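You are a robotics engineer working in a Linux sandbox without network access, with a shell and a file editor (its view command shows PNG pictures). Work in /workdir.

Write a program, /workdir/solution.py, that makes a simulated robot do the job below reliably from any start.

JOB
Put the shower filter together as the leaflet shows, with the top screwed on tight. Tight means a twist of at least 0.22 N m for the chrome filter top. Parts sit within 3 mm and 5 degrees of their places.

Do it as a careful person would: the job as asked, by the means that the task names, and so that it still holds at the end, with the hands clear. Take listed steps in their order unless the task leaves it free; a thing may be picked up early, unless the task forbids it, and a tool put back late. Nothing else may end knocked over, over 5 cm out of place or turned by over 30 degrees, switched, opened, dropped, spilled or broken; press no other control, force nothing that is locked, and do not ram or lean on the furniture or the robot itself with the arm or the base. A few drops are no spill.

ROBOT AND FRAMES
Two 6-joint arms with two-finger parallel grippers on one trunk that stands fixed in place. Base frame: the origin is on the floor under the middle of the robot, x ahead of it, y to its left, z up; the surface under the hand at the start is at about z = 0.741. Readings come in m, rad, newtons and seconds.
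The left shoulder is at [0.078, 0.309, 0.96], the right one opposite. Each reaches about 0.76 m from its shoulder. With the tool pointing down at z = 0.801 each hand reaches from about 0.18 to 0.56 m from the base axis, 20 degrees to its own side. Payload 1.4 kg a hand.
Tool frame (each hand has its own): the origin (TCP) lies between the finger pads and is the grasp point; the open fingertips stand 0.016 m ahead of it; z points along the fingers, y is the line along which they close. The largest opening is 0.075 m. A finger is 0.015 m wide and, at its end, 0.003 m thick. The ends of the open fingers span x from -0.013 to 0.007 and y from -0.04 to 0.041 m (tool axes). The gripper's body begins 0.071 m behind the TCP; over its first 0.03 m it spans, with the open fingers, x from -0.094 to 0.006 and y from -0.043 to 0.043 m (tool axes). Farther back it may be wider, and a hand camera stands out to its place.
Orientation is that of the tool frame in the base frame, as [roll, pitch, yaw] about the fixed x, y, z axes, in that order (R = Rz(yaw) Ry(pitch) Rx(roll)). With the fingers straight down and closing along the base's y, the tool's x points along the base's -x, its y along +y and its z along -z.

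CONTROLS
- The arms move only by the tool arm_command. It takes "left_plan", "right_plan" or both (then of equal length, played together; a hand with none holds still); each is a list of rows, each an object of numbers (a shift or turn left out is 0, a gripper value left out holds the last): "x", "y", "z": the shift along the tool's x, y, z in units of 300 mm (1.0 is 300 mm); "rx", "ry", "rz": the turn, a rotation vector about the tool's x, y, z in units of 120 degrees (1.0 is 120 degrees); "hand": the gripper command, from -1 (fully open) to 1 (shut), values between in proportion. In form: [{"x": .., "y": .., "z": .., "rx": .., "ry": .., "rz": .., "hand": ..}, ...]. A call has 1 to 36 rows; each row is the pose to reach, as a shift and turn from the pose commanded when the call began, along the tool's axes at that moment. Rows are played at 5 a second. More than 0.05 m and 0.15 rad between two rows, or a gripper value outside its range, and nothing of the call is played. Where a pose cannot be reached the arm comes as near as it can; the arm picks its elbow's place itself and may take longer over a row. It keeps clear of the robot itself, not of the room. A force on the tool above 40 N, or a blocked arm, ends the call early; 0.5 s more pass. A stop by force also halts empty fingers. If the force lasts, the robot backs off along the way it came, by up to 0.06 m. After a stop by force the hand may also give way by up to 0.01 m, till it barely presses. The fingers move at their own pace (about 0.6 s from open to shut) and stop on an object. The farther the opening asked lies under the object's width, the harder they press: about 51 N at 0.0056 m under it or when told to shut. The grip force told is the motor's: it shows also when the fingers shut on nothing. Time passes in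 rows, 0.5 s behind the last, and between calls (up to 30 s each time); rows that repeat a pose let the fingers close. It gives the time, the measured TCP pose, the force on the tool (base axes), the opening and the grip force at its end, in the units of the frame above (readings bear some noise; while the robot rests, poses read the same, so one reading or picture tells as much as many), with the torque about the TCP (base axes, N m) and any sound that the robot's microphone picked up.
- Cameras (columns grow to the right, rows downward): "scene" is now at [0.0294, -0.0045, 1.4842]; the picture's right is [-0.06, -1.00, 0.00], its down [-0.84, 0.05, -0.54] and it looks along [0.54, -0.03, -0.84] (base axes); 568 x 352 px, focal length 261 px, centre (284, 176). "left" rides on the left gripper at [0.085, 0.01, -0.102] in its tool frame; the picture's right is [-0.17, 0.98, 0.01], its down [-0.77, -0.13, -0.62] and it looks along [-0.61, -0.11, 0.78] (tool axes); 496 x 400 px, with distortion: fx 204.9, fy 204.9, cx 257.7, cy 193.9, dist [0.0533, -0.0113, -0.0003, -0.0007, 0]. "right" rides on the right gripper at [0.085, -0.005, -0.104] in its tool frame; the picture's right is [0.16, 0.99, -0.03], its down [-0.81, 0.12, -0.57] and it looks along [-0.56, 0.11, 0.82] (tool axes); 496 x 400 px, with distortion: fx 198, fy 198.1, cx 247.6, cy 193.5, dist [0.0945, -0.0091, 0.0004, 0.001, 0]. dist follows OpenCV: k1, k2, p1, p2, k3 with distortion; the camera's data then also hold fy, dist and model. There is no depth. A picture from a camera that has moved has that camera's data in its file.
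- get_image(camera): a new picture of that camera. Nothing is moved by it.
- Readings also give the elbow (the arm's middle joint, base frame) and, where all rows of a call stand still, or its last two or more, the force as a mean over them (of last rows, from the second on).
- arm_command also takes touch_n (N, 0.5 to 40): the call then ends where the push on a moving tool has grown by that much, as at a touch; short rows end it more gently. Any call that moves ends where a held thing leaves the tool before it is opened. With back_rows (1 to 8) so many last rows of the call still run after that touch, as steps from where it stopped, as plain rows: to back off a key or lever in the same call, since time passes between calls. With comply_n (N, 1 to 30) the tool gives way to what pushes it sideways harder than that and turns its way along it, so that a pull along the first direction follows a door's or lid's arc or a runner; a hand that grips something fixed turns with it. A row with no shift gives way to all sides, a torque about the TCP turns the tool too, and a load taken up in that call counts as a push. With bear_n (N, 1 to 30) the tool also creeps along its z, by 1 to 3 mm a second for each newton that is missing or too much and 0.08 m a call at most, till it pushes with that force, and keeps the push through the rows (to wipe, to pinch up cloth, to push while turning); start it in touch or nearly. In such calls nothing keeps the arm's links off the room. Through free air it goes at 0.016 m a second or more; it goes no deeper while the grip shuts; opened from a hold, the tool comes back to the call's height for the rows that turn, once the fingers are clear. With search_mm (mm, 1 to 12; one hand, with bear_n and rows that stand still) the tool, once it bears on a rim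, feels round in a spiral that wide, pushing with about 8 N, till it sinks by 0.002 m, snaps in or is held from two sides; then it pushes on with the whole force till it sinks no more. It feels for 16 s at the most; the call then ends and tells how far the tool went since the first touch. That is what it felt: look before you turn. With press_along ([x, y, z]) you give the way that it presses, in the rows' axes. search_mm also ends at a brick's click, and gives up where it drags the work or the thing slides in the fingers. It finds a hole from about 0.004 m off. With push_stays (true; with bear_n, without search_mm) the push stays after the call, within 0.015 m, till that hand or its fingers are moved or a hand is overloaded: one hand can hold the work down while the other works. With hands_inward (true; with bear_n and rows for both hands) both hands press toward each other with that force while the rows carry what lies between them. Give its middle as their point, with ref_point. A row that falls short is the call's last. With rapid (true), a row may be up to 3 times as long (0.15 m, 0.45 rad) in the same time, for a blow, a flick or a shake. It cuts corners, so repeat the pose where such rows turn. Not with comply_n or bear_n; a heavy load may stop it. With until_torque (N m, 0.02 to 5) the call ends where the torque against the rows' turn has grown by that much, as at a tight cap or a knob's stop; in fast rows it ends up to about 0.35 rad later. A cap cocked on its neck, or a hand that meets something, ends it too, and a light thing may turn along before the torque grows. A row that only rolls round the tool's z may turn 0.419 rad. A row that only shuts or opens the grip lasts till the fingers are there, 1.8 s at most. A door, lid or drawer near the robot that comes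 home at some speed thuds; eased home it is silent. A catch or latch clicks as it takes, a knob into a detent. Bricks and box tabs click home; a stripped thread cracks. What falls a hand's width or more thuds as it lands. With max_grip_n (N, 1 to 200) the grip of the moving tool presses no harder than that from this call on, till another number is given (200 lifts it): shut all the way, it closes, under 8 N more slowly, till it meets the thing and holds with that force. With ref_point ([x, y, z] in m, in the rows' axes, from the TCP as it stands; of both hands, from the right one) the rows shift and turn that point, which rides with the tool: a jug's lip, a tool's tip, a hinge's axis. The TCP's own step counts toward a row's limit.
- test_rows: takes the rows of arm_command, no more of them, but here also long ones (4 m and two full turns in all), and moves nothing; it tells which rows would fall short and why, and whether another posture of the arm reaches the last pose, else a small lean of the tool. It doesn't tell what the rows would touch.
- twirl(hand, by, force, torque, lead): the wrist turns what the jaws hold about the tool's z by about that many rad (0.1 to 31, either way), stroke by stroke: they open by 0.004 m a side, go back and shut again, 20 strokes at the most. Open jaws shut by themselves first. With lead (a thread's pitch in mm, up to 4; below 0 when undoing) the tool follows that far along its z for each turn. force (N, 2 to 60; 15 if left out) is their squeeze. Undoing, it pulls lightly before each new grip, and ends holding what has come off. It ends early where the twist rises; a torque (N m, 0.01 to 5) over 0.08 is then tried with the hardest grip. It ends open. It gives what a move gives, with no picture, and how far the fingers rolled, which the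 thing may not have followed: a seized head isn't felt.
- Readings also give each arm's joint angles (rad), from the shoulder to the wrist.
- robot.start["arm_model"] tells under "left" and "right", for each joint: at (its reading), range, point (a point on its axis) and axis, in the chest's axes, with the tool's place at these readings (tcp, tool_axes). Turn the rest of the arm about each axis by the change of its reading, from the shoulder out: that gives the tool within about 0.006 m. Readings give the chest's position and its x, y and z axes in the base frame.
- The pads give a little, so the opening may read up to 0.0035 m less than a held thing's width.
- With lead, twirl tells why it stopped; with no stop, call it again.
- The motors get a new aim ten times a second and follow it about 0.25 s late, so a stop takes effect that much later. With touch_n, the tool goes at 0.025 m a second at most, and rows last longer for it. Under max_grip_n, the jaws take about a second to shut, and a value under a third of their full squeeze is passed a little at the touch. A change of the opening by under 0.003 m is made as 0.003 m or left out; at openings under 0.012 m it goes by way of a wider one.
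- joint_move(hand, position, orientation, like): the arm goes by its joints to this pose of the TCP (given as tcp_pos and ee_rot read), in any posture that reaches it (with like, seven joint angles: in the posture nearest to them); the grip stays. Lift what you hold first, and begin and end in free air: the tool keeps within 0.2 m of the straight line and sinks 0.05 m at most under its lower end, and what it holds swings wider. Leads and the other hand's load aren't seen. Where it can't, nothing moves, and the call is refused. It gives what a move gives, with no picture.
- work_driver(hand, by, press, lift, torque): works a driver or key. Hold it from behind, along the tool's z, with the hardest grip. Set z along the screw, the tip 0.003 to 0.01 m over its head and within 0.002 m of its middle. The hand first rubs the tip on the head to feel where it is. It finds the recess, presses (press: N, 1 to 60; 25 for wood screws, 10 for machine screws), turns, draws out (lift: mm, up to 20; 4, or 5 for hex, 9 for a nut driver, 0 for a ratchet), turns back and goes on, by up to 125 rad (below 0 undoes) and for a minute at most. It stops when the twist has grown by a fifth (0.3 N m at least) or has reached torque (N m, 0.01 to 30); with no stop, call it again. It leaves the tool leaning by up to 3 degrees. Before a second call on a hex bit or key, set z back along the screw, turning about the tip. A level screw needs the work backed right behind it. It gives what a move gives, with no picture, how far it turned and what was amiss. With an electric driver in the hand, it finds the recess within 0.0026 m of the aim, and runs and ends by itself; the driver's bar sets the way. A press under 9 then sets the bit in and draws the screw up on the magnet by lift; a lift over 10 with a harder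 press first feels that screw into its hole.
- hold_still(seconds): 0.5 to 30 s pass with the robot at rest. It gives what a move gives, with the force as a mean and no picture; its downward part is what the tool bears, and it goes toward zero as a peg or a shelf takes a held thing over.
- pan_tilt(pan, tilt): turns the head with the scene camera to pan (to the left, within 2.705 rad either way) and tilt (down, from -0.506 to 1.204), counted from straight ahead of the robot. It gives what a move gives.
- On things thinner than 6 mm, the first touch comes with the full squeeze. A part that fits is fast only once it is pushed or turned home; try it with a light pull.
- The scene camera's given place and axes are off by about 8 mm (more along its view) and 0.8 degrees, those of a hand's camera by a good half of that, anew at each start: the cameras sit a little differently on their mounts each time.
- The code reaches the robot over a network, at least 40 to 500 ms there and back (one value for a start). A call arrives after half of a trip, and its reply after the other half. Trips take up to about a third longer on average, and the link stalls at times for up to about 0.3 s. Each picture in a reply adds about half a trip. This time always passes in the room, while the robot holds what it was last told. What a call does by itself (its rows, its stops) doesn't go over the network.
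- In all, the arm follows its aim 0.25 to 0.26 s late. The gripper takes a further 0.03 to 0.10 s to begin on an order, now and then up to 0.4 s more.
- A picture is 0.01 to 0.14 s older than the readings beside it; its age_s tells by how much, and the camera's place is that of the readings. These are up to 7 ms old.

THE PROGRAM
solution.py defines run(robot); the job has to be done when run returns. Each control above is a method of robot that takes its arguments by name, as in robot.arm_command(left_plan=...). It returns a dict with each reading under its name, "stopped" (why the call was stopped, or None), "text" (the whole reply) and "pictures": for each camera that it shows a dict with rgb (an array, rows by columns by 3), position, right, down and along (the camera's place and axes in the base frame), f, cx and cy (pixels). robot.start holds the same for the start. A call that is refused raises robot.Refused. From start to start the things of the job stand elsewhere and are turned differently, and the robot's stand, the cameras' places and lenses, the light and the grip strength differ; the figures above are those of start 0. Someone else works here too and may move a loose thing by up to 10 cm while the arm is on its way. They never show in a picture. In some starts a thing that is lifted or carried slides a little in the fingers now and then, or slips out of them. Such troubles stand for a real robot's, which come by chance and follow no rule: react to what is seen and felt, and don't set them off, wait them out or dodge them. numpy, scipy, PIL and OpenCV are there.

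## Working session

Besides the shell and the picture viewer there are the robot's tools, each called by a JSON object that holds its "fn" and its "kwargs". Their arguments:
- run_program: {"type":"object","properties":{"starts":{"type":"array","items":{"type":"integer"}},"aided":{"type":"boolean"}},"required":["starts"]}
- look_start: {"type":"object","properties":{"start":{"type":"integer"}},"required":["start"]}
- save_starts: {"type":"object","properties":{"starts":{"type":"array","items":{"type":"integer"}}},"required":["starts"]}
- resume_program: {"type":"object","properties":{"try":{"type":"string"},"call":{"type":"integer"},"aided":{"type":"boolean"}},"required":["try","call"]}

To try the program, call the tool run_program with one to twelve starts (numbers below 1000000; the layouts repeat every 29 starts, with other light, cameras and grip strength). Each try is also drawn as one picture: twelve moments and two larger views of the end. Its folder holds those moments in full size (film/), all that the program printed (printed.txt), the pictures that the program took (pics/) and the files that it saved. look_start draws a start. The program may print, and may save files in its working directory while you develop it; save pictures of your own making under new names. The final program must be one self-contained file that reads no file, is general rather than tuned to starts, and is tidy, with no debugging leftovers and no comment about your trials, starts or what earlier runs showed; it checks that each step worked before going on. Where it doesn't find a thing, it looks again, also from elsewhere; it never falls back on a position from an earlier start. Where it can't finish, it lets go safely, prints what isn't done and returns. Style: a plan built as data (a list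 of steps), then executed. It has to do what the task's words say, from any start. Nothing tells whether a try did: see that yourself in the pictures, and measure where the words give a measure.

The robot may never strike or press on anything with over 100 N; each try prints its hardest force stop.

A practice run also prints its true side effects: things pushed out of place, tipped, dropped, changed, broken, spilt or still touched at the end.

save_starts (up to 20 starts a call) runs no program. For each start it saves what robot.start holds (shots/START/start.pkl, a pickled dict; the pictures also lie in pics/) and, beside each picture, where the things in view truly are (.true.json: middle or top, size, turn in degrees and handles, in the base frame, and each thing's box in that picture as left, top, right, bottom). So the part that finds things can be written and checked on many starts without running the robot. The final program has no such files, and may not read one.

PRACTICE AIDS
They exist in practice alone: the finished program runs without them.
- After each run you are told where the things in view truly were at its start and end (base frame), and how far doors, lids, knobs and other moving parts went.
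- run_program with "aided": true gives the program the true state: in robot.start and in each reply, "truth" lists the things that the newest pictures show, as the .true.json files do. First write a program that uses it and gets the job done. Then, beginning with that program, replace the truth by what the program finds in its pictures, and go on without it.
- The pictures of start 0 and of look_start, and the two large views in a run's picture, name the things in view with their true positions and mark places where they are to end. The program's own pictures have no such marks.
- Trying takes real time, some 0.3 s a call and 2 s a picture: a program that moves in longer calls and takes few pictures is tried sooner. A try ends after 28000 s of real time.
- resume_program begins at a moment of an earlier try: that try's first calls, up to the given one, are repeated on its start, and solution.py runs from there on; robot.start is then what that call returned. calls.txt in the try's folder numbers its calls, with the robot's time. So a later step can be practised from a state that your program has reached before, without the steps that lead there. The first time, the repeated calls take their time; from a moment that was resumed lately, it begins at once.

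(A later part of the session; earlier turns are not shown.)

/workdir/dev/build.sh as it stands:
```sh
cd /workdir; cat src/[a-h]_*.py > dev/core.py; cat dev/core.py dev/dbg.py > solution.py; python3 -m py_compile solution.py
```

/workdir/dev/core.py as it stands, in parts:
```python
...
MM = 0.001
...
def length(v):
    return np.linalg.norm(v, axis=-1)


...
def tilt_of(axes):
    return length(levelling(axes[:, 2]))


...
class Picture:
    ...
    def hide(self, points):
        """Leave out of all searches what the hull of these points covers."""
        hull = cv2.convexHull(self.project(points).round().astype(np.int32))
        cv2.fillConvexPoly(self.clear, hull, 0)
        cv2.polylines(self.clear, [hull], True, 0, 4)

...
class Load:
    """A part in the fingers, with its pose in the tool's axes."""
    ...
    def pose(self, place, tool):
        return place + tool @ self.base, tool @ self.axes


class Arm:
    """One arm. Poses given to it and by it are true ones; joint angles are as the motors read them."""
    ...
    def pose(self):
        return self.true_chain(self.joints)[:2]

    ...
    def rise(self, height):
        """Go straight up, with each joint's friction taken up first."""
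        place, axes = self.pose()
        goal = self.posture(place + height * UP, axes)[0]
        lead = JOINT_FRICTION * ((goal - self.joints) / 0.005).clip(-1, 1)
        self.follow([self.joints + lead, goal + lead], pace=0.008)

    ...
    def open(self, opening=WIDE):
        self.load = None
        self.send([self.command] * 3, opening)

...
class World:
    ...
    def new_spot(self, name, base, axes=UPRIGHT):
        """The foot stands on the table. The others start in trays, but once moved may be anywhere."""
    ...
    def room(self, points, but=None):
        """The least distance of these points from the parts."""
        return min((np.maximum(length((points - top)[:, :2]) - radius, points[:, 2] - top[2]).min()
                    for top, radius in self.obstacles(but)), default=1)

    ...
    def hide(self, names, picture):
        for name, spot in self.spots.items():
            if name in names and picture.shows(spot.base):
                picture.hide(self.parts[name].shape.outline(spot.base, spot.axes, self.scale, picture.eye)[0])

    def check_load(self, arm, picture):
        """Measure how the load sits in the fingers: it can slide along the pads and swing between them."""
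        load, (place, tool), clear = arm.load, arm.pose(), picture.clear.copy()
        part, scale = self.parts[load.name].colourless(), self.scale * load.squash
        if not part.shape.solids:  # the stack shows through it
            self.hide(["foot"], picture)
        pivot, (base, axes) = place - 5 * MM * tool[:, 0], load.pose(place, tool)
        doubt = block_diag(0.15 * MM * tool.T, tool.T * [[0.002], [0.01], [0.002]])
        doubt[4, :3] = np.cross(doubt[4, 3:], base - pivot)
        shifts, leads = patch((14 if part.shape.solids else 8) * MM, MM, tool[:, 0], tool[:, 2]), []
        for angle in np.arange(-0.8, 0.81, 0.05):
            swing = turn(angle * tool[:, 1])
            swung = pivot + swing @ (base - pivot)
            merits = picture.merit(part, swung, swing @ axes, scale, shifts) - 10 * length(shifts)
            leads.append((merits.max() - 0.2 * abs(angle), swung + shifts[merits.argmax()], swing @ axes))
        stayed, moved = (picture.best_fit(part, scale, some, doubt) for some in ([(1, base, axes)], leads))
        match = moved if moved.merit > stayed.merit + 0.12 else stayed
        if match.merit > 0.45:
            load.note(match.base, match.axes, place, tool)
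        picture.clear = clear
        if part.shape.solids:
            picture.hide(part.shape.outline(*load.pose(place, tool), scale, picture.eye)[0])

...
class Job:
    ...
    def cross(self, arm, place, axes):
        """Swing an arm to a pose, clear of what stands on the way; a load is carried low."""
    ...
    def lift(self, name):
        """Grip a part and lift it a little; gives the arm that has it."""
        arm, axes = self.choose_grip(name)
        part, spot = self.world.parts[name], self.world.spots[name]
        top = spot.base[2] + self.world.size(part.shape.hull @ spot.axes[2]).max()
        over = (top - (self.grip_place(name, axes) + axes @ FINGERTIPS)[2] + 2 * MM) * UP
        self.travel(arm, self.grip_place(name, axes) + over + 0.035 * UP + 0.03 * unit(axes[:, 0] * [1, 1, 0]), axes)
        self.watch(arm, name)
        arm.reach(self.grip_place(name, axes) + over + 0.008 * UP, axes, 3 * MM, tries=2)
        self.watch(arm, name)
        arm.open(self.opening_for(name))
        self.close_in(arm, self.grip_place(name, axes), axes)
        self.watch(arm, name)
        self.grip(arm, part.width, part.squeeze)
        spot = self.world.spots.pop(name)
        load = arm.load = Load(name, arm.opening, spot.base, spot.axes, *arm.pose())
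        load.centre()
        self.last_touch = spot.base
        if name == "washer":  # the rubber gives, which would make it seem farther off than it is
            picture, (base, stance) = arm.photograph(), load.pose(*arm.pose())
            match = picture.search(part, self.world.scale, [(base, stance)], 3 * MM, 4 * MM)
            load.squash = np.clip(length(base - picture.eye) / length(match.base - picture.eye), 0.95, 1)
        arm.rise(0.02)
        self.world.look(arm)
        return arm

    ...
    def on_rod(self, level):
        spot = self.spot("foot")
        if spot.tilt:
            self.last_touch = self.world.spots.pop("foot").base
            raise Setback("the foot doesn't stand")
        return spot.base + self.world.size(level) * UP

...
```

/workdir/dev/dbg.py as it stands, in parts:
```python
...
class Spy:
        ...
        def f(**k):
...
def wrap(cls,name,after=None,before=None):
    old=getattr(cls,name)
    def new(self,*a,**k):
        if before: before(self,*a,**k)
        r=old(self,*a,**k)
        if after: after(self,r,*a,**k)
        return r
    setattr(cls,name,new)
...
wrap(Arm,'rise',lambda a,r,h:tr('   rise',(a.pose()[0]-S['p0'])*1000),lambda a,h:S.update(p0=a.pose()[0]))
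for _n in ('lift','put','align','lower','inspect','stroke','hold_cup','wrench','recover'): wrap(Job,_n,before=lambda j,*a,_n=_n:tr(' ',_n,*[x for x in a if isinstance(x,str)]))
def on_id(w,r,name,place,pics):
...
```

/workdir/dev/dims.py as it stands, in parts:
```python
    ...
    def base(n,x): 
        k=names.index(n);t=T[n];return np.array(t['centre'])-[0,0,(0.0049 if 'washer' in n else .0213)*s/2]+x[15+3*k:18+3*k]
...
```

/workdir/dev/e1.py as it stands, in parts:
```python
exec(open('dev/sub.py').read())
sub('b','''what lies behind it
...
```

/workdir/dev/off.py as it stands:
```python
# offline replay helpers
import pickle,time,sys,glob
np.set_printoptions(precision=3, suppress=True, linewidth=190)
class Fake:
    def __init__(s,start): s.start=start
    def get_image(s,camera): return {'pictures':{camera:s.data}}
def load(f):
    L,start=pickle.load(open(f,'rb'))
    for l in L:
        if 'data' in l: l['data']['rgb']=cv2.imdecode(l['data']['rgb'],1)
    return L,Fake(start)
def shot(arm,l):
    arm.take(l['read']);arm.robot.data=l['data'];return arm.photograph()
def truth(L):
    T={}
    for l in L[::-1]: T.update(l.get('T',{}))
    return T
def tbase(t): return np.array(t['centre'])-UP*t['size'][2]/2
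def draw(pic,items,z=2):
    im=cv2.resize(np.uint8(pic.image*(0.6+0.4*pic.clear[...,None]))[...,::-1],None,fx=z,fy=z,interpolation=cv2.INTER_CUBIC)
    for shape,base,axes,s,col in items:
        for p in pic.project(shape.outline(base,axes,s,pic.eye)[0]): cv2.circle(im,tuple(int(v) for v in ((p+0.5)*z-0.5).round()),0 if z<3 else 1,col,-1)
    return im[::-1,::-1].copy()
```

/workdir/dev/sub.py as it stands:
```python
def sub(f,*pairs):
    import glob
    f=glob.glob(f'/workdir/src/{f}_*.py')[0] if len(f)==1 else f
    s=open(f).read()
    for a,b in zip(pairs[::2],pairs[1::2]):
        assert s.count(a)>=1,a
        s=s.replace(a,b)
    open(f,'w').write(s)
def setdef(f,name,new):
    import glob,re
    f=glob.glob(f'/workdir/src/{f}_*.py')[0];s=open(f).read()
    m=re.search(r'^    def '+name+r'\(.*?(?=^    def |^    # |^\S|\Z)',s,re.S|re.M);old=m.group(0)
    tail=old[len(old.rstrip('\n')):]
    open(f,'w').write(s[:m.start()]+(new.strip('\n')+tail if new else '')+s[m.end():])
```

View /workdir/view/a.png

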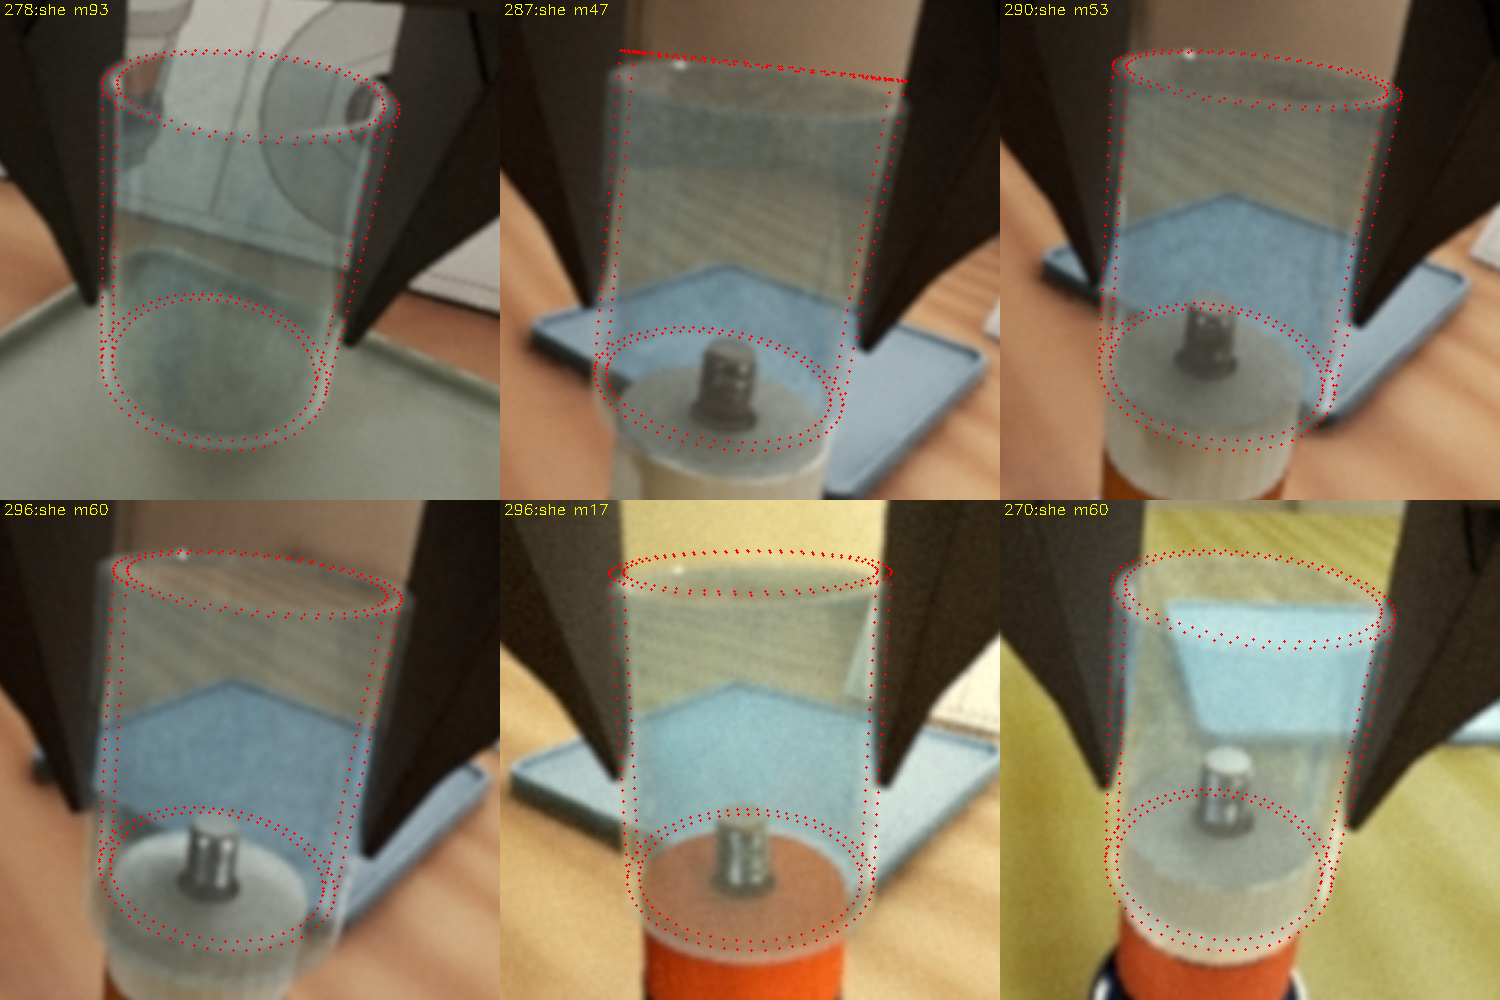

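```bash
cd /workdir && export OMP_NUM_THREADS=1; cat > dev/tslide.py <<'E'
# slides of crisp loads between looks, in world axes (along the heading, up) and tool axes
exec(open('dev/core.py').read());exec(open('dev/off.py').read());np.set_printoptions(precision=1)
for d in sorted(sum((glob.glob('runs/'+r+'*') for r in sys.argv[1:]),[])):
    L,rb=load(d+'/log.pkl');A={h:Arm(rb,h) for h in('left','right')};last={}
    for l in L:
        if l['cam']=='scene': continue
        a=A[l['cam']];F=l.get('fits',[])
        if a.mount is None: shot(a,l)
        held=F and l['read'][l['cam']+'_finger_force']>2 and l['read'][l['cam']+'_opening']<0.069 and length(F[0]['base']-F[0]['eye'])<0.24
        if not held: last.pop(a,0);continue
        p=shot(a,l);f=F[0]
        if len(F)>1 and F[1]['name']==f['name'] and F[1]['merit']>f['merit']+.12: f=F[1]
        X=p.axes@f['cam'].T;ld=Load(f['name'],0,p.eye+X@(f['base']-f['eye']),X@f['axes'],*a.pose())
        if a in last and f['name']!='shell':
            o=last[a][0];g=(-o.base)@o.axes;dv=ld.base+ld.axes@g
            if length(dv)>0.002 or abs(ld.lean-o.lean)>0.07: print(d[5:],last[a][1],l['n'],f['name'],'tool',dv[[0,2]]*1000,'along axis %.1f across %.1f'%(dv@o.axes[:,2]*1000,np.cross(dv,o.axes[:,2])[1]*1000),'swing %.0f'%np.degrees(ld.lean-o.lean),'m%d'%(f['merit']*100),'t%.0f/%d'%(np.degrees(tilt_of(f['axes'])),l['T'].get(f['name'],l['T']['foot'])['tilt']))
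        last[a]=ld,l['n']
E
python3 dev/tslide.py 037 044 > /tmp/a.txt & python3 dev/tslide.py 045 046; wait; cat /tmp/a.txt
```

```text
045_start0 64 66 washer tool [ 1.5 -2.6] along axis 1.9 across 2.2 swing 1 m76 t1/0
045_start1 65 67 washer tool [ 2.1 -3.2] along axis 2.3 across 3.0 swing 0 m71 t1/0
045_start18 42 44 foot tool [11.9 12.8] along axis -17.0 across 3.8 swing 14 m62 t15/0
045_start18 89 91 washer tool [ 1.9 -2.8] along axis 2.0 across 2.7 swing 1 m73 t1/0
045_start18 180 183 cotton tool [-1.1  3.9] along axis -3.3 across -2.4 swing -0 m89 t1/1
045_start18 183 186 cotton tool [2.1 2.8] along axis -3.3 across 0.9 swing 3 m79 t3/4
045_start28 67 69 washer tool [ 1.4 -2.6] along axis 2.1 across 2.1 swing 1 m76 t1/0
045_start28 577 579 stack tool [ -6.1 -12.6] along axis 7.3 across -11.9 swing -20 m81 t46/90
046_start2 69 71 washer tool [ 1.3 -1.6] along axis 1.0 across 1.8 swing -0 m73 t0/0
046_start2 153 156 mineral tool [1.1 5.1] along axis -5.1 across -0.8 swing 0 m98 t1/1
046_start3 77 79 washer tool [ 1.9 -2.8] along axis 2.0 across 2.8 swing 1 m87 t1/0
046_start3 614 616 stack tool [3.8 1.7] along axis 1.1 across 4.0 swing 3 m143 t8/10
046_start4 71 73 washer tool [ 1.9 -3.8] along axis 3.0 across 3.0 swing 1 m74 t1/0
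046_start4 167 170 cotton tool [2.  1.3] along axis -1.9 across 1.4 swing -3 m96 t2/1
046_start4 301 304 top tool [-2.2  3.6] along axis -2.6 across -3.4 swing 3 m113 t3/2
046_start5 67 69 washer tool [ 1.4 -2.6] along axis 2.0 across 2.1 swing 1 m78 t1/0
046_start5 524 545 stack tool [-1.3 -0.7] along axis 0.7 across -1.3 swing 9 m104 t9/9
046_start6 64 66 washer tool [ 2.9 -2.6] along axis 1.5 across 3.6 swing -0 m65 t1/0
046_start7 70 72 washer tool [ 2.  -2.8] along axis 2.0 across 2.8 swing 1 m74 t0/0
046_start7 529 551 stack tool [-4.1  2.9] along axis -2.7 across -4.3 swing 15 m98 t15/14
046_start8 72 74 washer tool [ 2.1 -3.3] along axis 2.4 across 3.1 swing 1 m82 t1/0
046_start9 64 66 washer tool [ 4.2 -6.1] along axis 4.4 across 5.9 swing 1 m69 t2/0
037_start10 60 62 washer tool [ 1.9 -2.7] along axis 1.9 across 2.7 swing 0 m67 t0/0
037_start11 111 113 washer tool [ 2.2 -3.1] along axis 2.2 across 3.1 swing 0 m90 t1/0
037_start11 203 206 cotton tool [ 2. -1.] along axis 0.2 across 2.2 swing 0 m82 t1/1
037_start11 266 269 carbon tool [1.9 2. ] along axis -2.5 across 1.1 swing 1 m72 t0/1
037_start12 63 65 washer tool [ 2.4 -4.1] along axis 3.2 across 3.6 swing 1 m75 t1/0
037_start12 324 327 top tool [-0.9  3.8] along axis -3.2 across -2.2 swing 4 m115 t5/6
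037_start13 62 64 washer tool [ 1.6 -2.3] along axis 1.7 across 2.3 swing 0 m83 t2/0
037_start14 62 64 washer tool [ 2.1 -2.7] along axis 1.8 across 2.9 swing 0 m84 t1/0
037_start15 61 63 washer tool [ 2.  -3.5] along axis 2.7 across 3.0 swing 0 m80 t1/0
037_start16 60 62 washer tool [ 1.9 -3. ] along axis 2.3 across 2.8 swing 0 m86 t1/0
037_start17 60 62 washer tool [ 2.2 -3.8] along axis 2.9 across 3.3 swing 1 m75 t1/0
044_start18 71 73 washer tool [ 1.9 -3.1] along axis 2.2 across 2.9 swing 1 m77 t1/0
044_start19 63 65 washer tool [ 2.9 -4.2] along axis 3.0 across 4.1 swing 1 m79 t1/0
044_start20 68 70 washer tool [ 2.1 -3.5] along axis 2.6 across 3.1 swing 0 m72 t1/0
044_start20 279 282 top tool [-2.2  2. ] along axis -1.1 across -2.7 swing -0 m103 t1/2
044_start21 66 68 washer tool [ 1.1 -2. ] along axis 1.4 across 1.8 swing 1 m57 t3/0
044_start21 292 295 top tool [-2.1  3. ] along axis -2.0 across -3.1 swing -1 m113 t1/1
044_start21 452 475 stack tool [-4.   1.8] along axis -1.8 across -4.0 swing 14 m105 t14/13
044_start25 64 66 washer tool [ 2.3 -3.5] along axis 2.6 across 3.4 swing 1 m71 t1/0
044_start25 242 245 cotton tool [-0.   3.3] along axis -3.1 across -1.1 swing -3 m81 t4/2
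044_start26 67 69 washer tool [ 1.9 -2.9] along axis 2.1 across 2.8 swing 0 m66 t0/0
044_start26 134 137 carbon tool [0.9 4.1] along axis -4.2 across -0.6 swing -2 m82 t2/1
044_start26 227 230 cotton tool [0.  3.2] along axis -3.0 across -1.1 swing -2 m73 t1/1
044_start26 239 242 cotton tool [1. 3.] along axis -3.2 across -0.0 swing -0 m82 t1/1
044_start27 63 65 washer tool [ 2.3 -3.4] along axis 2.4 across 3.3 swing 0 m82 t1/0
044_start28 65 67 washer tool [ 1.3 -2.5] along axis 2.0 across 2.0 swing 1 m72 t1/0
044_start28 91 94 washer tool [ 1.9 -1.8] along axis 1.2 across 2.3 swing -3 m79 t6/5
```

```bash
cd /workdir && export OMP_NUM_THREADS=1; python3 - <<'E'
exec(open('dev/sub.py').read())
sub('f','''        if not part.shape.solids:  # the stack shows through it
            self.hide(["foot"], picture)
        pivot, (base, axes) = place - 5 * MM * tool[:, 0], load.pose(place, tool)
''','''        pivot, (base, axes) = place - 5 * MM * tool[:, 0], load.pose(place, tool)
        if not part.shape.solids:  # the stack shows through it, and from close by drowns its lower rim
            if self.room(base[None]) < 0.02:
                return
            self.hide(["foot"], picture)
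''','''        match = moved if moved.merit > stayed.merit + 0.12 else stayed
''','''        margin = 0.12 + min(length(moved.axes[:, 2] - axes[:, 2]), 0.2)
        match = moved if moved.merit > stayed.merit + margin else stayed
''')
sub('g','''            arm.rise(0.02)
            self.world.new_spot("foot", self.on_rod(0))''','''            arm.rise(0.035)
            self.world.new_spot("foot", self.on_rod(0))''')
sub('dev/tload.py',"        b0,l0=","        T=l['T'];near=length(np.subtract(T[name]['centre'],T['foot']['centre'])[:2])<0.04 and T[name]['centre'][2]-T['foot']['centre'][2]<0.089*w.scale;w.room=lambda *a:0 if near else 1\n        b0,l0=")
sub('dev/dbg.py',"for _n in ('lift'","wrap(World,'check_load',before=lambda w,arm,p:LOG[-1].update(load=(arm.load.name,arm.load.base,arm.load.axes)))\nfor _n in ('lift'")
E
sh dev/build.sh; python3 dev/tload.py shell 046 037 > /tmp/a.txt & python3 dev/tload.py shell 044 045; wait; cat /tmp/a.txt; cat dev/tgap.py
```

```text
044_start18  0s
044_start19  -1 -1 -1 -1 0 0 0s
044_start20  0 0 -1 -1 -1 -1 0s
044_start21  0 0 -1 0 0 0 0s
044_start25  1 -1 -1 0 0 0 0s
044_start26  0 0[281:4mm,3d] 0 6 5 6 0 6 7 7 7 7 7 6 6 6 6 6 6 6 6 1s
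044_start27  0 1 -1 -1 -1 0s
044_start28  0s
045_start0  1[263:2mm,0d] 0 -1 0 -1 0s
045_start1  0 -1 -1 -1 -1 -1 -1 1s
045_start18  0 -1 -1 0 -1 -1 -1 -1 -1 1s
045_start28  0 0 0 -1 0 0s
037_start10  0s
037_start11  0 0 -1 0 0 0 0 0 -2 1 1 1s
037_start12  0 0 -2 -1 -2 -1 1 0 -1 -1 -1 0 0 1s
037_start13  0s
037_start14  1 -1 0 -1 -1 -1 -1 1s
037_start15  1 0 0 0 -1 0s
037_start16  0s
037_start17  0 1[258:2mm,2d] 0 -2 0 0 0s
046_start2  1 0[250:4mm,-1d] -1 -1 -1 0s
046_start3  0[251:2mm,0d] 1 0 0 0 -1 -1 1s
046_start4  1[246:4mm,-0d] -1 0 0 -1 1 0 1 1 1s
046_start5  1 0 -1 -1 -1 0s
046_start6  1 0 -1 0 -1 -1 -1 -1 1s
046_start7  1 1 -1 -1 -1 0s
046_start8  0 -1 0 0 0 0 0 0s
046_start9  0[230:6mm,0d] 1 0 0 0 0 0 -1 -1 -1 0 -1 -1 0 0 0 0 0 0 0 0 0 1 0 0 0 0 0[315:3mm,0d] 1 0 0 1 0 0 0 0 0 0 0 2s
# tgap.py RUN... : per run and part: errors of the seen and modelled gap, number of gaps
import re,sys,glob,numpy as np,collections
np.set_printoptions(precision=1,suppress=True)
for a in sys.argv[1:]:
  for f in sorted(glob.glob(f'runs/{a}_*/trace.txt')):
    D=collections.defaultdict(list)
    for l in open(f):
        m=re.search(r'gap (\D+).*see \[(.*?)\].*est \[(.*?)\] true \[(.*?)\] ft0',l)
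        if m:
            see,est,true=(np.array(m.group(k).split(),float) for k in (2,3,4));D[m.group(1)].append(np.r_[see-true,est-true])
    print(f[5:-10],' | '.join('%s%d %s e%s'%(k[:2],len(v),np.median(v,0)[:3],np.median(v,0)[3:]) for k,v in D.items()).replace('[ ','[').replace('  ',' ').replace('. ',' ').replace(' ]',']'))
```

```bash
cd /workdir && wc -l src/*.py && cat src/a_head.py src/b_parts.py src/c_picture.py
```

```text
   77 src/a_head.py
   97 src/b_parts.py
  165 src/c_picture.py
   35 src/d_leaflet.py
  317 src/e_arm.py
  270 src/f_world.py
  533 src/g_job.py
   43 src/h_run.py
 1537 total
"""Put the shower filter together as the leaflet shows and screw its top on tight.

The head camera reads the order of the cartridges from the leaflet. The hand cameras find the parts
by their outlines, and each sighting also refines a model of how the arms differ from their readings.
The foot is stood where both hands reach it and the parts are threaded on under the camera's eye.
The top is run down on the table, then tightened while the other hand holds the foot.
"""
import itertools
from contextlib import suppress
from dataclasses import dataclass, replace

import cv2
import numpy as np
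from scipy.linalg import block_diag
from scipy.spatial.distance import cdist
from scipy.spatial.transform import Rotation

MM = 0.001
UP = np.array([0.0, 0.0, 1.0])
UPRIGHT = np.eye(3)
NOMINAL_TABLE = 0.741


class Setback(Exception):
    """A step did not work out; it may be tried again."""


# ---------------------------------------------------------------- geometry

def unit(v):
    return v / np.maximum(np.linalg.norm(v, axis=-1, keepdims=True), 1e-12)


def length(v):
    return np.linalg.norm(v, axis=-1)


def turn(vector):
    return cv2.Rodrigues(np.array(vector, float))[0]


def turn_vector(matrix):
    return Rotation.from_matrix(matrix).as_rotvec()


def frame(axes):
    """The rotation nearest to three rounded axes."""
    u, _, v = np.linalg.svd(np.array(axes, float).T)
    return u @ v


def levelling(axis):
    """The rotation vector that stands this axis upright."""
    return unit(np.cross(axis, UP)) * np.arccos(np.clip(axis[2], -1, 1))


def tilt_of(axes):
    return length(levelling(axes[:, 2]))


def tool_axes(heading, lean=0.0, roll=0.0):
    """Fingers down, leaning toward the heading and closing across it, then rolled."""
    return turn(heading * UP) @ turn([0, -lean, 0]) @ np.diag([-1.0, 1.0, -1.0]) @ turn(roll * UP)


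def circle(count):
    angle = np.arange(count) * 2 * np.pi / count
    return np.c_[np.cos(angle), np.sin(angle), np.zeros(count)]


def patch(radius, step, first=UPRIGHT[0], second=UPRIGHT[1]):
    """A square grid of shifts in the plane of two directions."""
    ticks = step * np.arange(-np.ceil(radius / step), np.ceil(radius / step) + 1)
    a, b = np.meshgrid(ticks, ticks)
    return a.reshape(-1, 1) * first + b.reshape(-1, 1) * second


# ---------------------------------------------------------------- the parts

FOOTING = 22  # mm: no part stands on less than this radius


@dataclass
class Shape:
    """A round body, in mm at nominal size, with its base at height 0."""
    rings: list   # edges: (radius, height)
    walls: list   # cylinders seen in silhouette: (radius, bottom, top)
    solids: list  # tubes that hide what is behind them: (bore, radius, bottom, top)

    @property
    def radius(self):
        return max(r for r, _ in self.rings)

    @property
    def height(self):
        return max(z for _, z in self.rings)

    @property
    def hull(self):
        return np.vstack([r * circle(8) + z * UP for r, z in self.rings + [(FOOTING, 0)]])

    def drop(self, tilt):
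        """How far its lowest point is under its base at this tilt."""
        return (self.hull @ [np.sin(tilt), 0, -np.cos(tilt)]).max()

    def carrying(self, other, level):
        return Shape(self.rings + [(r, z + level) for r, z in other.rings],
                     self.walls + [(r, a + level, b + level) for r, a, b in other.walls],
                     self.solids + [(i, r, a + level, b + level) for i, r, a, b in other.solids])

    def outline(self, base, axes, scale, eye, gap=2.5):
        """Points and tangents of the edges that show from the eye."""
        eye = (eye - base) @ axes / (scale * MM)
        points, tangents = [], []
        for radius, z in self.rings:
            around = circle(max(12, int(2 * np.pi * radius / gap)))
            points.append(radius * around + z * UP)
            tangents.append(np.cross(UP, around))
        for (radius, bottom, top), side in itertools.product(self.walls, (1, -1)):
            angle = np.arctan2(eye[1], eye[0]) + side * np.arccos(min(1, radius / length(eye[:2])))
            z = np.arange(bottom + gap / 2, top, gap)[:, None]
            points.append(radius * turn(angle * UP)[:, 0] + z * UP)
            tangents.append(np.ones_like(z) * side * UP)
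        points, tangents = np.vstack(points), np.vstack(tangents)
        ray, shown = eye - points, np.ones(len(points), bool)
        closest = -(points * ray)[:, :2].sum(1) / length(ray[:, :2]) ** 2
        for bore, radius, bottom, top in self.solids:
            enter, leave = np.sort((np.array([[bottom + 0.3], [top - 0.3]]) - points[:, 2]) / ray[:, 2], 0).clip(0)
            off_axis = [length((points + t[:, None] * ray)[:, :2]) for t in (closest.clip(enter, leave), enter, leave)]
            shown &= (leave <= enter) | (off_axis[0] > radius - 0.3) | (np.maximum(*off_axis[1:]) < bore)
        return base + points[shown] @ axes.T * scale * MM, tangents[shown] @ axes.T


@dataclass
class Part:
    shape: Shape
    width: float       # between the fingers, mm
    fingertips: float  # their height over the part's base, mm
    squeeze: float     # N
    crispness: float   # how well its outline scores when it is in plain view
    mark: tuple = ()   # a ring of one colour on it: radius, height, shares of white
    tint: float = 0    # of clear plastic: the share of red that it takes out of what lies behind it
    bands: tuple = ()  # of the whole filter: the heights of the three cartridges' middles
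    most_tilt: int = 90  # degrees: beyond this it can't lie, or looks the same as with less
    tumbled: bool = False  # sought in any stance

    def colourless(self):
        return replace(self, mark=(), tint=0)


def cartridge(colour):
    shape = Shape([(22.2, 21.3), (6.3, 21.3), (22.2, 0)], [(22.2, 0, 21.3)], [(0, 22.2, 0, 21.3)])
    return Part(shape, 44.4, 7, 14, 0.68, (14, 21.3, colour))


PARTS = {  # the plainest first: what has been found is kept out of the later searches
    "washer": Part(Shape([(26, 4.8), (6.6, 4.8), (26, 0)], [], [(0, 26, 0, 4.8)]),
                   52.2, -4.5, 4, 0.68, (15, 4.8, (0.16, 0.35, 0.68))),
    "mineral": cartridge((0.8, 0.45, 0.2)),
    "carbon": cartridge((0.16, 0.16, 0.16)),
    "cotton": cartridge((1, 1, 0.98)),
    "foot": Part(Shape([(30, 28), (30, 17), (4.7, 104), (5.5, 92)], [(30, 17, 28), (5.5, 26, 103)],
                       [(27.5, 30, 17, 28), (0, 30, 17, 20), (0, 5.5, 20, 103)]), 11, 62, 40, 0.48, most_tilt=110),
    "top": Part(Shape([(9.25, 39), (14, 39), (29.2, 17), (29.5, 0), (27.3, 0), (5.5, 5.5)], [(29.5, 0, 17)],
                      [(27.6, 29.2, 0, 17), (0, 29.2, 5.5, 17), (0, 20, 17, 22), (0, 13.8, 17, 39)]),
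                59, 5, 25, 0.45, (5, 39, (0.2, 0.2, 0.2)), most_tilt=180),
    "shell": Part(Shape([(26.5, 66), (24, 66), (26.5, 0), (24, 0)], [(26.5, 0, 66), (24, 0, 66)], []),
                  52.5, 18, 25, 0.27, tint=0.15),
}
CARTRIDGES = ("mineral", "cotton", "carbon")
CUP_FLOOR, CUP_RIM, ROD_TIP = 20.0, 28.0, 104.0  # mm over the foot's base
TOP_LOOSE, TOP_HOME = 92.0, 85.5                 # the top's base at the thread's start and end


# ---------------------------------------------------------------- pictures

def sample(image, pixels):
    flat = pixels.reshape(-1, pixels.shape[-2], 2).astype(np.float32)
    values = cv2.remap(image, flat, None, cv2.INTER_LINEAR, borderMode=cv2.BORDER_CONSTANT)
    return values.reshape(pixels.shape[:-1] + image.shape[2:])


@dataclass
class Match:
    """A shape's pose as fitted to a picture."""
    base: np.ndarray
    axes: np.ndarray
    spread: np.ndarray  # covariance of the shift of its base and of its turn
    shown: float        # share of the outline that is in view
    merit: float


class Picture:
    def __init__(self, data):
        self.image = cv2.GaussianBlur(np.asarray(data["rgb"], np.float32), (0, 0), 0.6)
        self.focal = np.array([data["f"], data.get("fy", data["f"])])
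        self.centre = np.array([data["cx"], data["cy"]]) - 0.5
        self.lens = np.array(data.get("dist", np.zeros(5)), float)
        self.eye = np.array(data["position"], float)
        self.axes = frame([data["right"], data["down"], data["along"]])
        self.white = np.percentile(self.image, 97, axis=(0, 1))
        self.clear = np.pad(np.ones(np.array(self.image.shape[:2]) - 6, np.float32), 3)
        gx, gy = (cv2.Sobel(self.image, cv2.CV_32F, *order) / 8 for order in ((1, 0), (0, 1)))
        xx, yy, xy = (gx * gx).mean(2), (gy * gy).mean(2), (gx * gy).mean(2)
        level = xx + yy + 25 + 0.5 * cv2.GaussianBlur(xx + yy, (0, 0), 2)
        self.edges = np.dstack([xx - yy, 2 * xy]) / level[..., None]

    def project(self, points):
        local = (points - self.eye) @ self.axes
        x, y = (np.clip(local[..., k] / np.maximum(local[..., 2], MM), -1.6, 1.6) for k in (0, 1))
        k1, k2, p1, p2, k3 = self.lens
        r = x * x + y * y
        gain = 1 + r * (k1 + r * (k2 + r * k3)) + 2 * (p1 * y + p2 * x)
        return np.stack([x * gain + p2 * r, y * gain + p1 * r], -1) * self.focal + self.centre

    def shows(self, point):
        return length(point - self.eye) < 0.55 and (abs(self.project(point) - self.centre) < self.centre + 15).all()

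    def normals(self, points, tangents):
        pixels = self.project(points)
        return pixels, unit(self.project(points + 0.1 * MM * tangents) - pixels)[:, ::-1] * [1, -1]

    def hide(self, points):
        """Leave out of all searches what the hull of these points covers."""
        hull = cv2.convexHull(self.project(points).round().astype(np.int32))
        cv2.fillConvexPoly(self.clear, hull, 0)
        cv2.polylines(self.clear, [hull], True, 0, 4)

    def likeness(self, part, base, axes, scale, shifts):
        """How well the colours suit the part at each of the shifts, from 0 to 1."""
        if part.mark and (self.eye - base) @ axes[:, 2] > (part.mark[1] + 25) * MM:
            radius, height, colour = part.mark
            pixels = self.project(base + (radius * circle(10) + height * UP) @ axes.T * scale * MM + shifts[:, None])
            seen = (sample(self.image, pixels) / self.white).clip(0.1)
            light = (seen.mean(-1, keepdims=True) / np.mean(colour)).clip(0.5, 1.3)
            wrong = np.log((seen / light + 0.25) / np.add(colour, 0.25))
            good = np.exp(-(wrong.std(-1) / 0.26) ** 6 - (wrong.mean(-1) / 0.36) ** 6)
        elif part.tint:
            wall = Shape([], [np.mean(part.shape.walls, 0)], [])
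            points, tangents = wall.outline(base, axes, scale, self.eye, gap=5)
            pixels, across = self.project(points + shifts[:, None]), 3.2 * self.normals(points, tangents)[1]
            step = np.log((sample(self.image, pixels + across) + 10) / (sample(self.image, pixels - across) + 10))
            good = (1.3 * np.exp(-((step @ [-1, 0.6, 0.4] - part.tint) / 0.125) ** 6)).clip(0, 1)
        elif part.bands and axes[2, 2] < 0.5 and abs(unit(self.eye - base) @ axes[:, 2]) < 0.8:
            side = unit(np.cross(axes[:, 2], self.eye - base))
            middles = 21 * np.cross(side, axes[:, 2]) + np.outer(part.bands, axes[:, 2])
            points = base + (middles[:, None, None] + np.outer((-9, -3, 3, 9), side)) * scale * MM + shifts[:, None]
            pixels = self.project(points[0])
            mineral, cotton, carbon = np.log(sample(self.image, self.project(points)) + 10)
            good = np.where(((cotton - carbon).mean(-1) > 0.1) & ((mineral - cotton) @ [1, 0, -1] > 0.05), 1, 0.5)
        else:
            return np.ones(len(shifts))
        clear = sample(self.clear, pixels)
        return (good * clear).sum(1) / np.maximum(clear.sum(1), 0.4 * clear.shape[1])

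    def merit(self, part, base, axes, scale, shifts=np.zeros((1, 3))):
        """About 1 where the part is, far less elsewhere."""
        pose = base, axes, scale, shifts
        return self.scores(part, *pose) / part.crispness * self.likeness(part, *pose)

    def scores(self, part, base, axes, scale, shifts):
        """How well the outline lies along edges at each of the shifts; where it runs double, it counts once."""
        points, tangents = part.shape.outline(base, axes, scale, self.eye, gap=4)
        x, y = self.normals(points, tangents)[1].T
        pattern = np.c_[x * x - y * y, 2 * x * y]
        if part.tumbled:  # rings that show edge-on would else suit any straight edge
            pattern -= pattern.mean(0)
        flat = unit(points - self.eye) * length(points - self.eye).mean()
        weight = 1 / np.exp(-(cdist(flat, flat) / (2.8 * MM)) ** 2).sum(1)
        pixels = self.project(points + shifts[:, None])
        along = np.einsum("spk,pk->sp", sample(self.edges, pixels), pattern)
        clear = sample(self.clear, pixels) * weight
        return (along * clear).sum(1) / np.maximum(clear.sum(1), 0.7 * weight.sum())

    def nearest_edges(self, pixels, normals, reach, shade=None):
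        """Offset along each normal to the nearest edge, and its weight; shade picks one kind of edge."""
        ticks = np.arange(-np.ceil(2 * reach) - 1, np.ceil(2 * reach) + 1.01, 0.5)
        line = pixels[:, None] + ticks[:, None] * normals[:, None]
        sideways = (normals[:, ::-1] * [1, -1])[:, None]
        profile = sum(sample(self.image, line + k * sideways) for k in (-1, 0, 1)) / 3
        step = profile[:, 2:] - profile[:, :-2]
        size = np.sqrt((step * step).mean(-1)) if shade is None else np.maximum(step @ shade, 0)
        before, here, after = size[:, :-2], size[:, 1:-1], size[:, 2:]
        ticks = ticks[2:-2]
        offset = ticks + 0.25 * (after - before) / np.maximum(2 * here - before - after, 1e-6)
        merit = ((here >= before) & (here > after)) * np.sqrt(here) * np.exp(-0.5 * (ticks / reach) ** 2)
        best = np.arange(len(pixels)), merit.argmax(1)
        found = merit[best] > 0
        return np.where(found, offset[best], 0), found * here[best] ** 2 / (here[best] ** 2 + 25)

    def fit_points(self, points, tangents, pivot, doubt, reaches, shade=None):
        """The shift and turn about the pivot that lay these points onto edges; the rows of doubt are likely ones."""
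        move, firmness = np.zeros(6), np.linalg.inv(doubt.T @ doubt)
        for reach in reaches:
            rotation = turn(move[3:])
            arms = (points - pivot) @ rotation.T
            moved = pivot + move[:3] + arms
            pixels, normals = self.normals(moved, tangents @ rotation.T)
            shown = sample(self.clear, pixels) > 0.9
            offset, weight = self.nearest_edges(pixels, normals, reach, shade)
            weight *= shown
            slope = np.stack([((self.project(moved + 1e-4 * e) - pixels) * normals).sum(1) / 1e-4 for e in UPRIGHT], 1)
            slope = np.c_[slope, np.cross(arms, slope)]
            miss = offset
            for tolerance in (1, 0.6, 0.4, 0.3):
                weighted = slope.T * weight / (1 + (miss / (tolerance * reach)) ** 2)
                spread = np.linalg.inv(weighted @ slope + firmness)
                change = spread @ (weighted @ offset - firmness @ move)
                miss = offset - slope @ change
            move += change
        return move, spread, shown.mean()

    def fit(self, part, base, axes, scale, doubt):
        """Fit a part whose outline lies within a few pixels of where this pose has it."""
        for reaches in ((2.5, 1.5), (1.2, 1)):
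            points, tangents = part.shape.outline(base, axes, scale, self.eye)
            move, spread, shown = self.fit_points(points, tangents, base, doubt, reaches)
            base, axes = base + move[:3], turn(move[3:]) @ axes
        return Match(base, axes, spread, shown, self.merit(part, base, axes, scale)[0])

    def best_fit(self, part, scale, leads, doubt=np.diag(np.repeat([0.015, 0.07], 3))):
        """The best that can be made of some leads: (merit, base, axes)."""
        leads = sorted(leads, key=lambda lead: -lead[0])[:4]
        return max((self.fit(part, base, axes, scale, doubt) for _, base, axes in leads), key=lambda m: m.merit)

    def search(self, part, scale, poses, radius, depth):
        """The best match within a radius beside, and a depth over or under, one of some poses (base, axes)."""
        leads = []
        for centre, axes in poses:
            ray = centre - self.eye
            shifts = patch(radius, 1.6 * length(ray) / self.focal[0])
            layers = round(depth / max(abs(ray[2]), 0.08) / 0.04)
            bases = [centre + ray * 0.04 * layer for layer in range(-layers, layers + 1)]
            merits = np.array([self.merit(part, base, axes, scale, shifts) for base in bases])
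            layer, shift = np.unravel_index(merits.argmax(), merits.shape)
            leads.append((merits.max(), bases[layer] + shifts[shift], axes))
        return self.best_fit(part, scale, leads)
```

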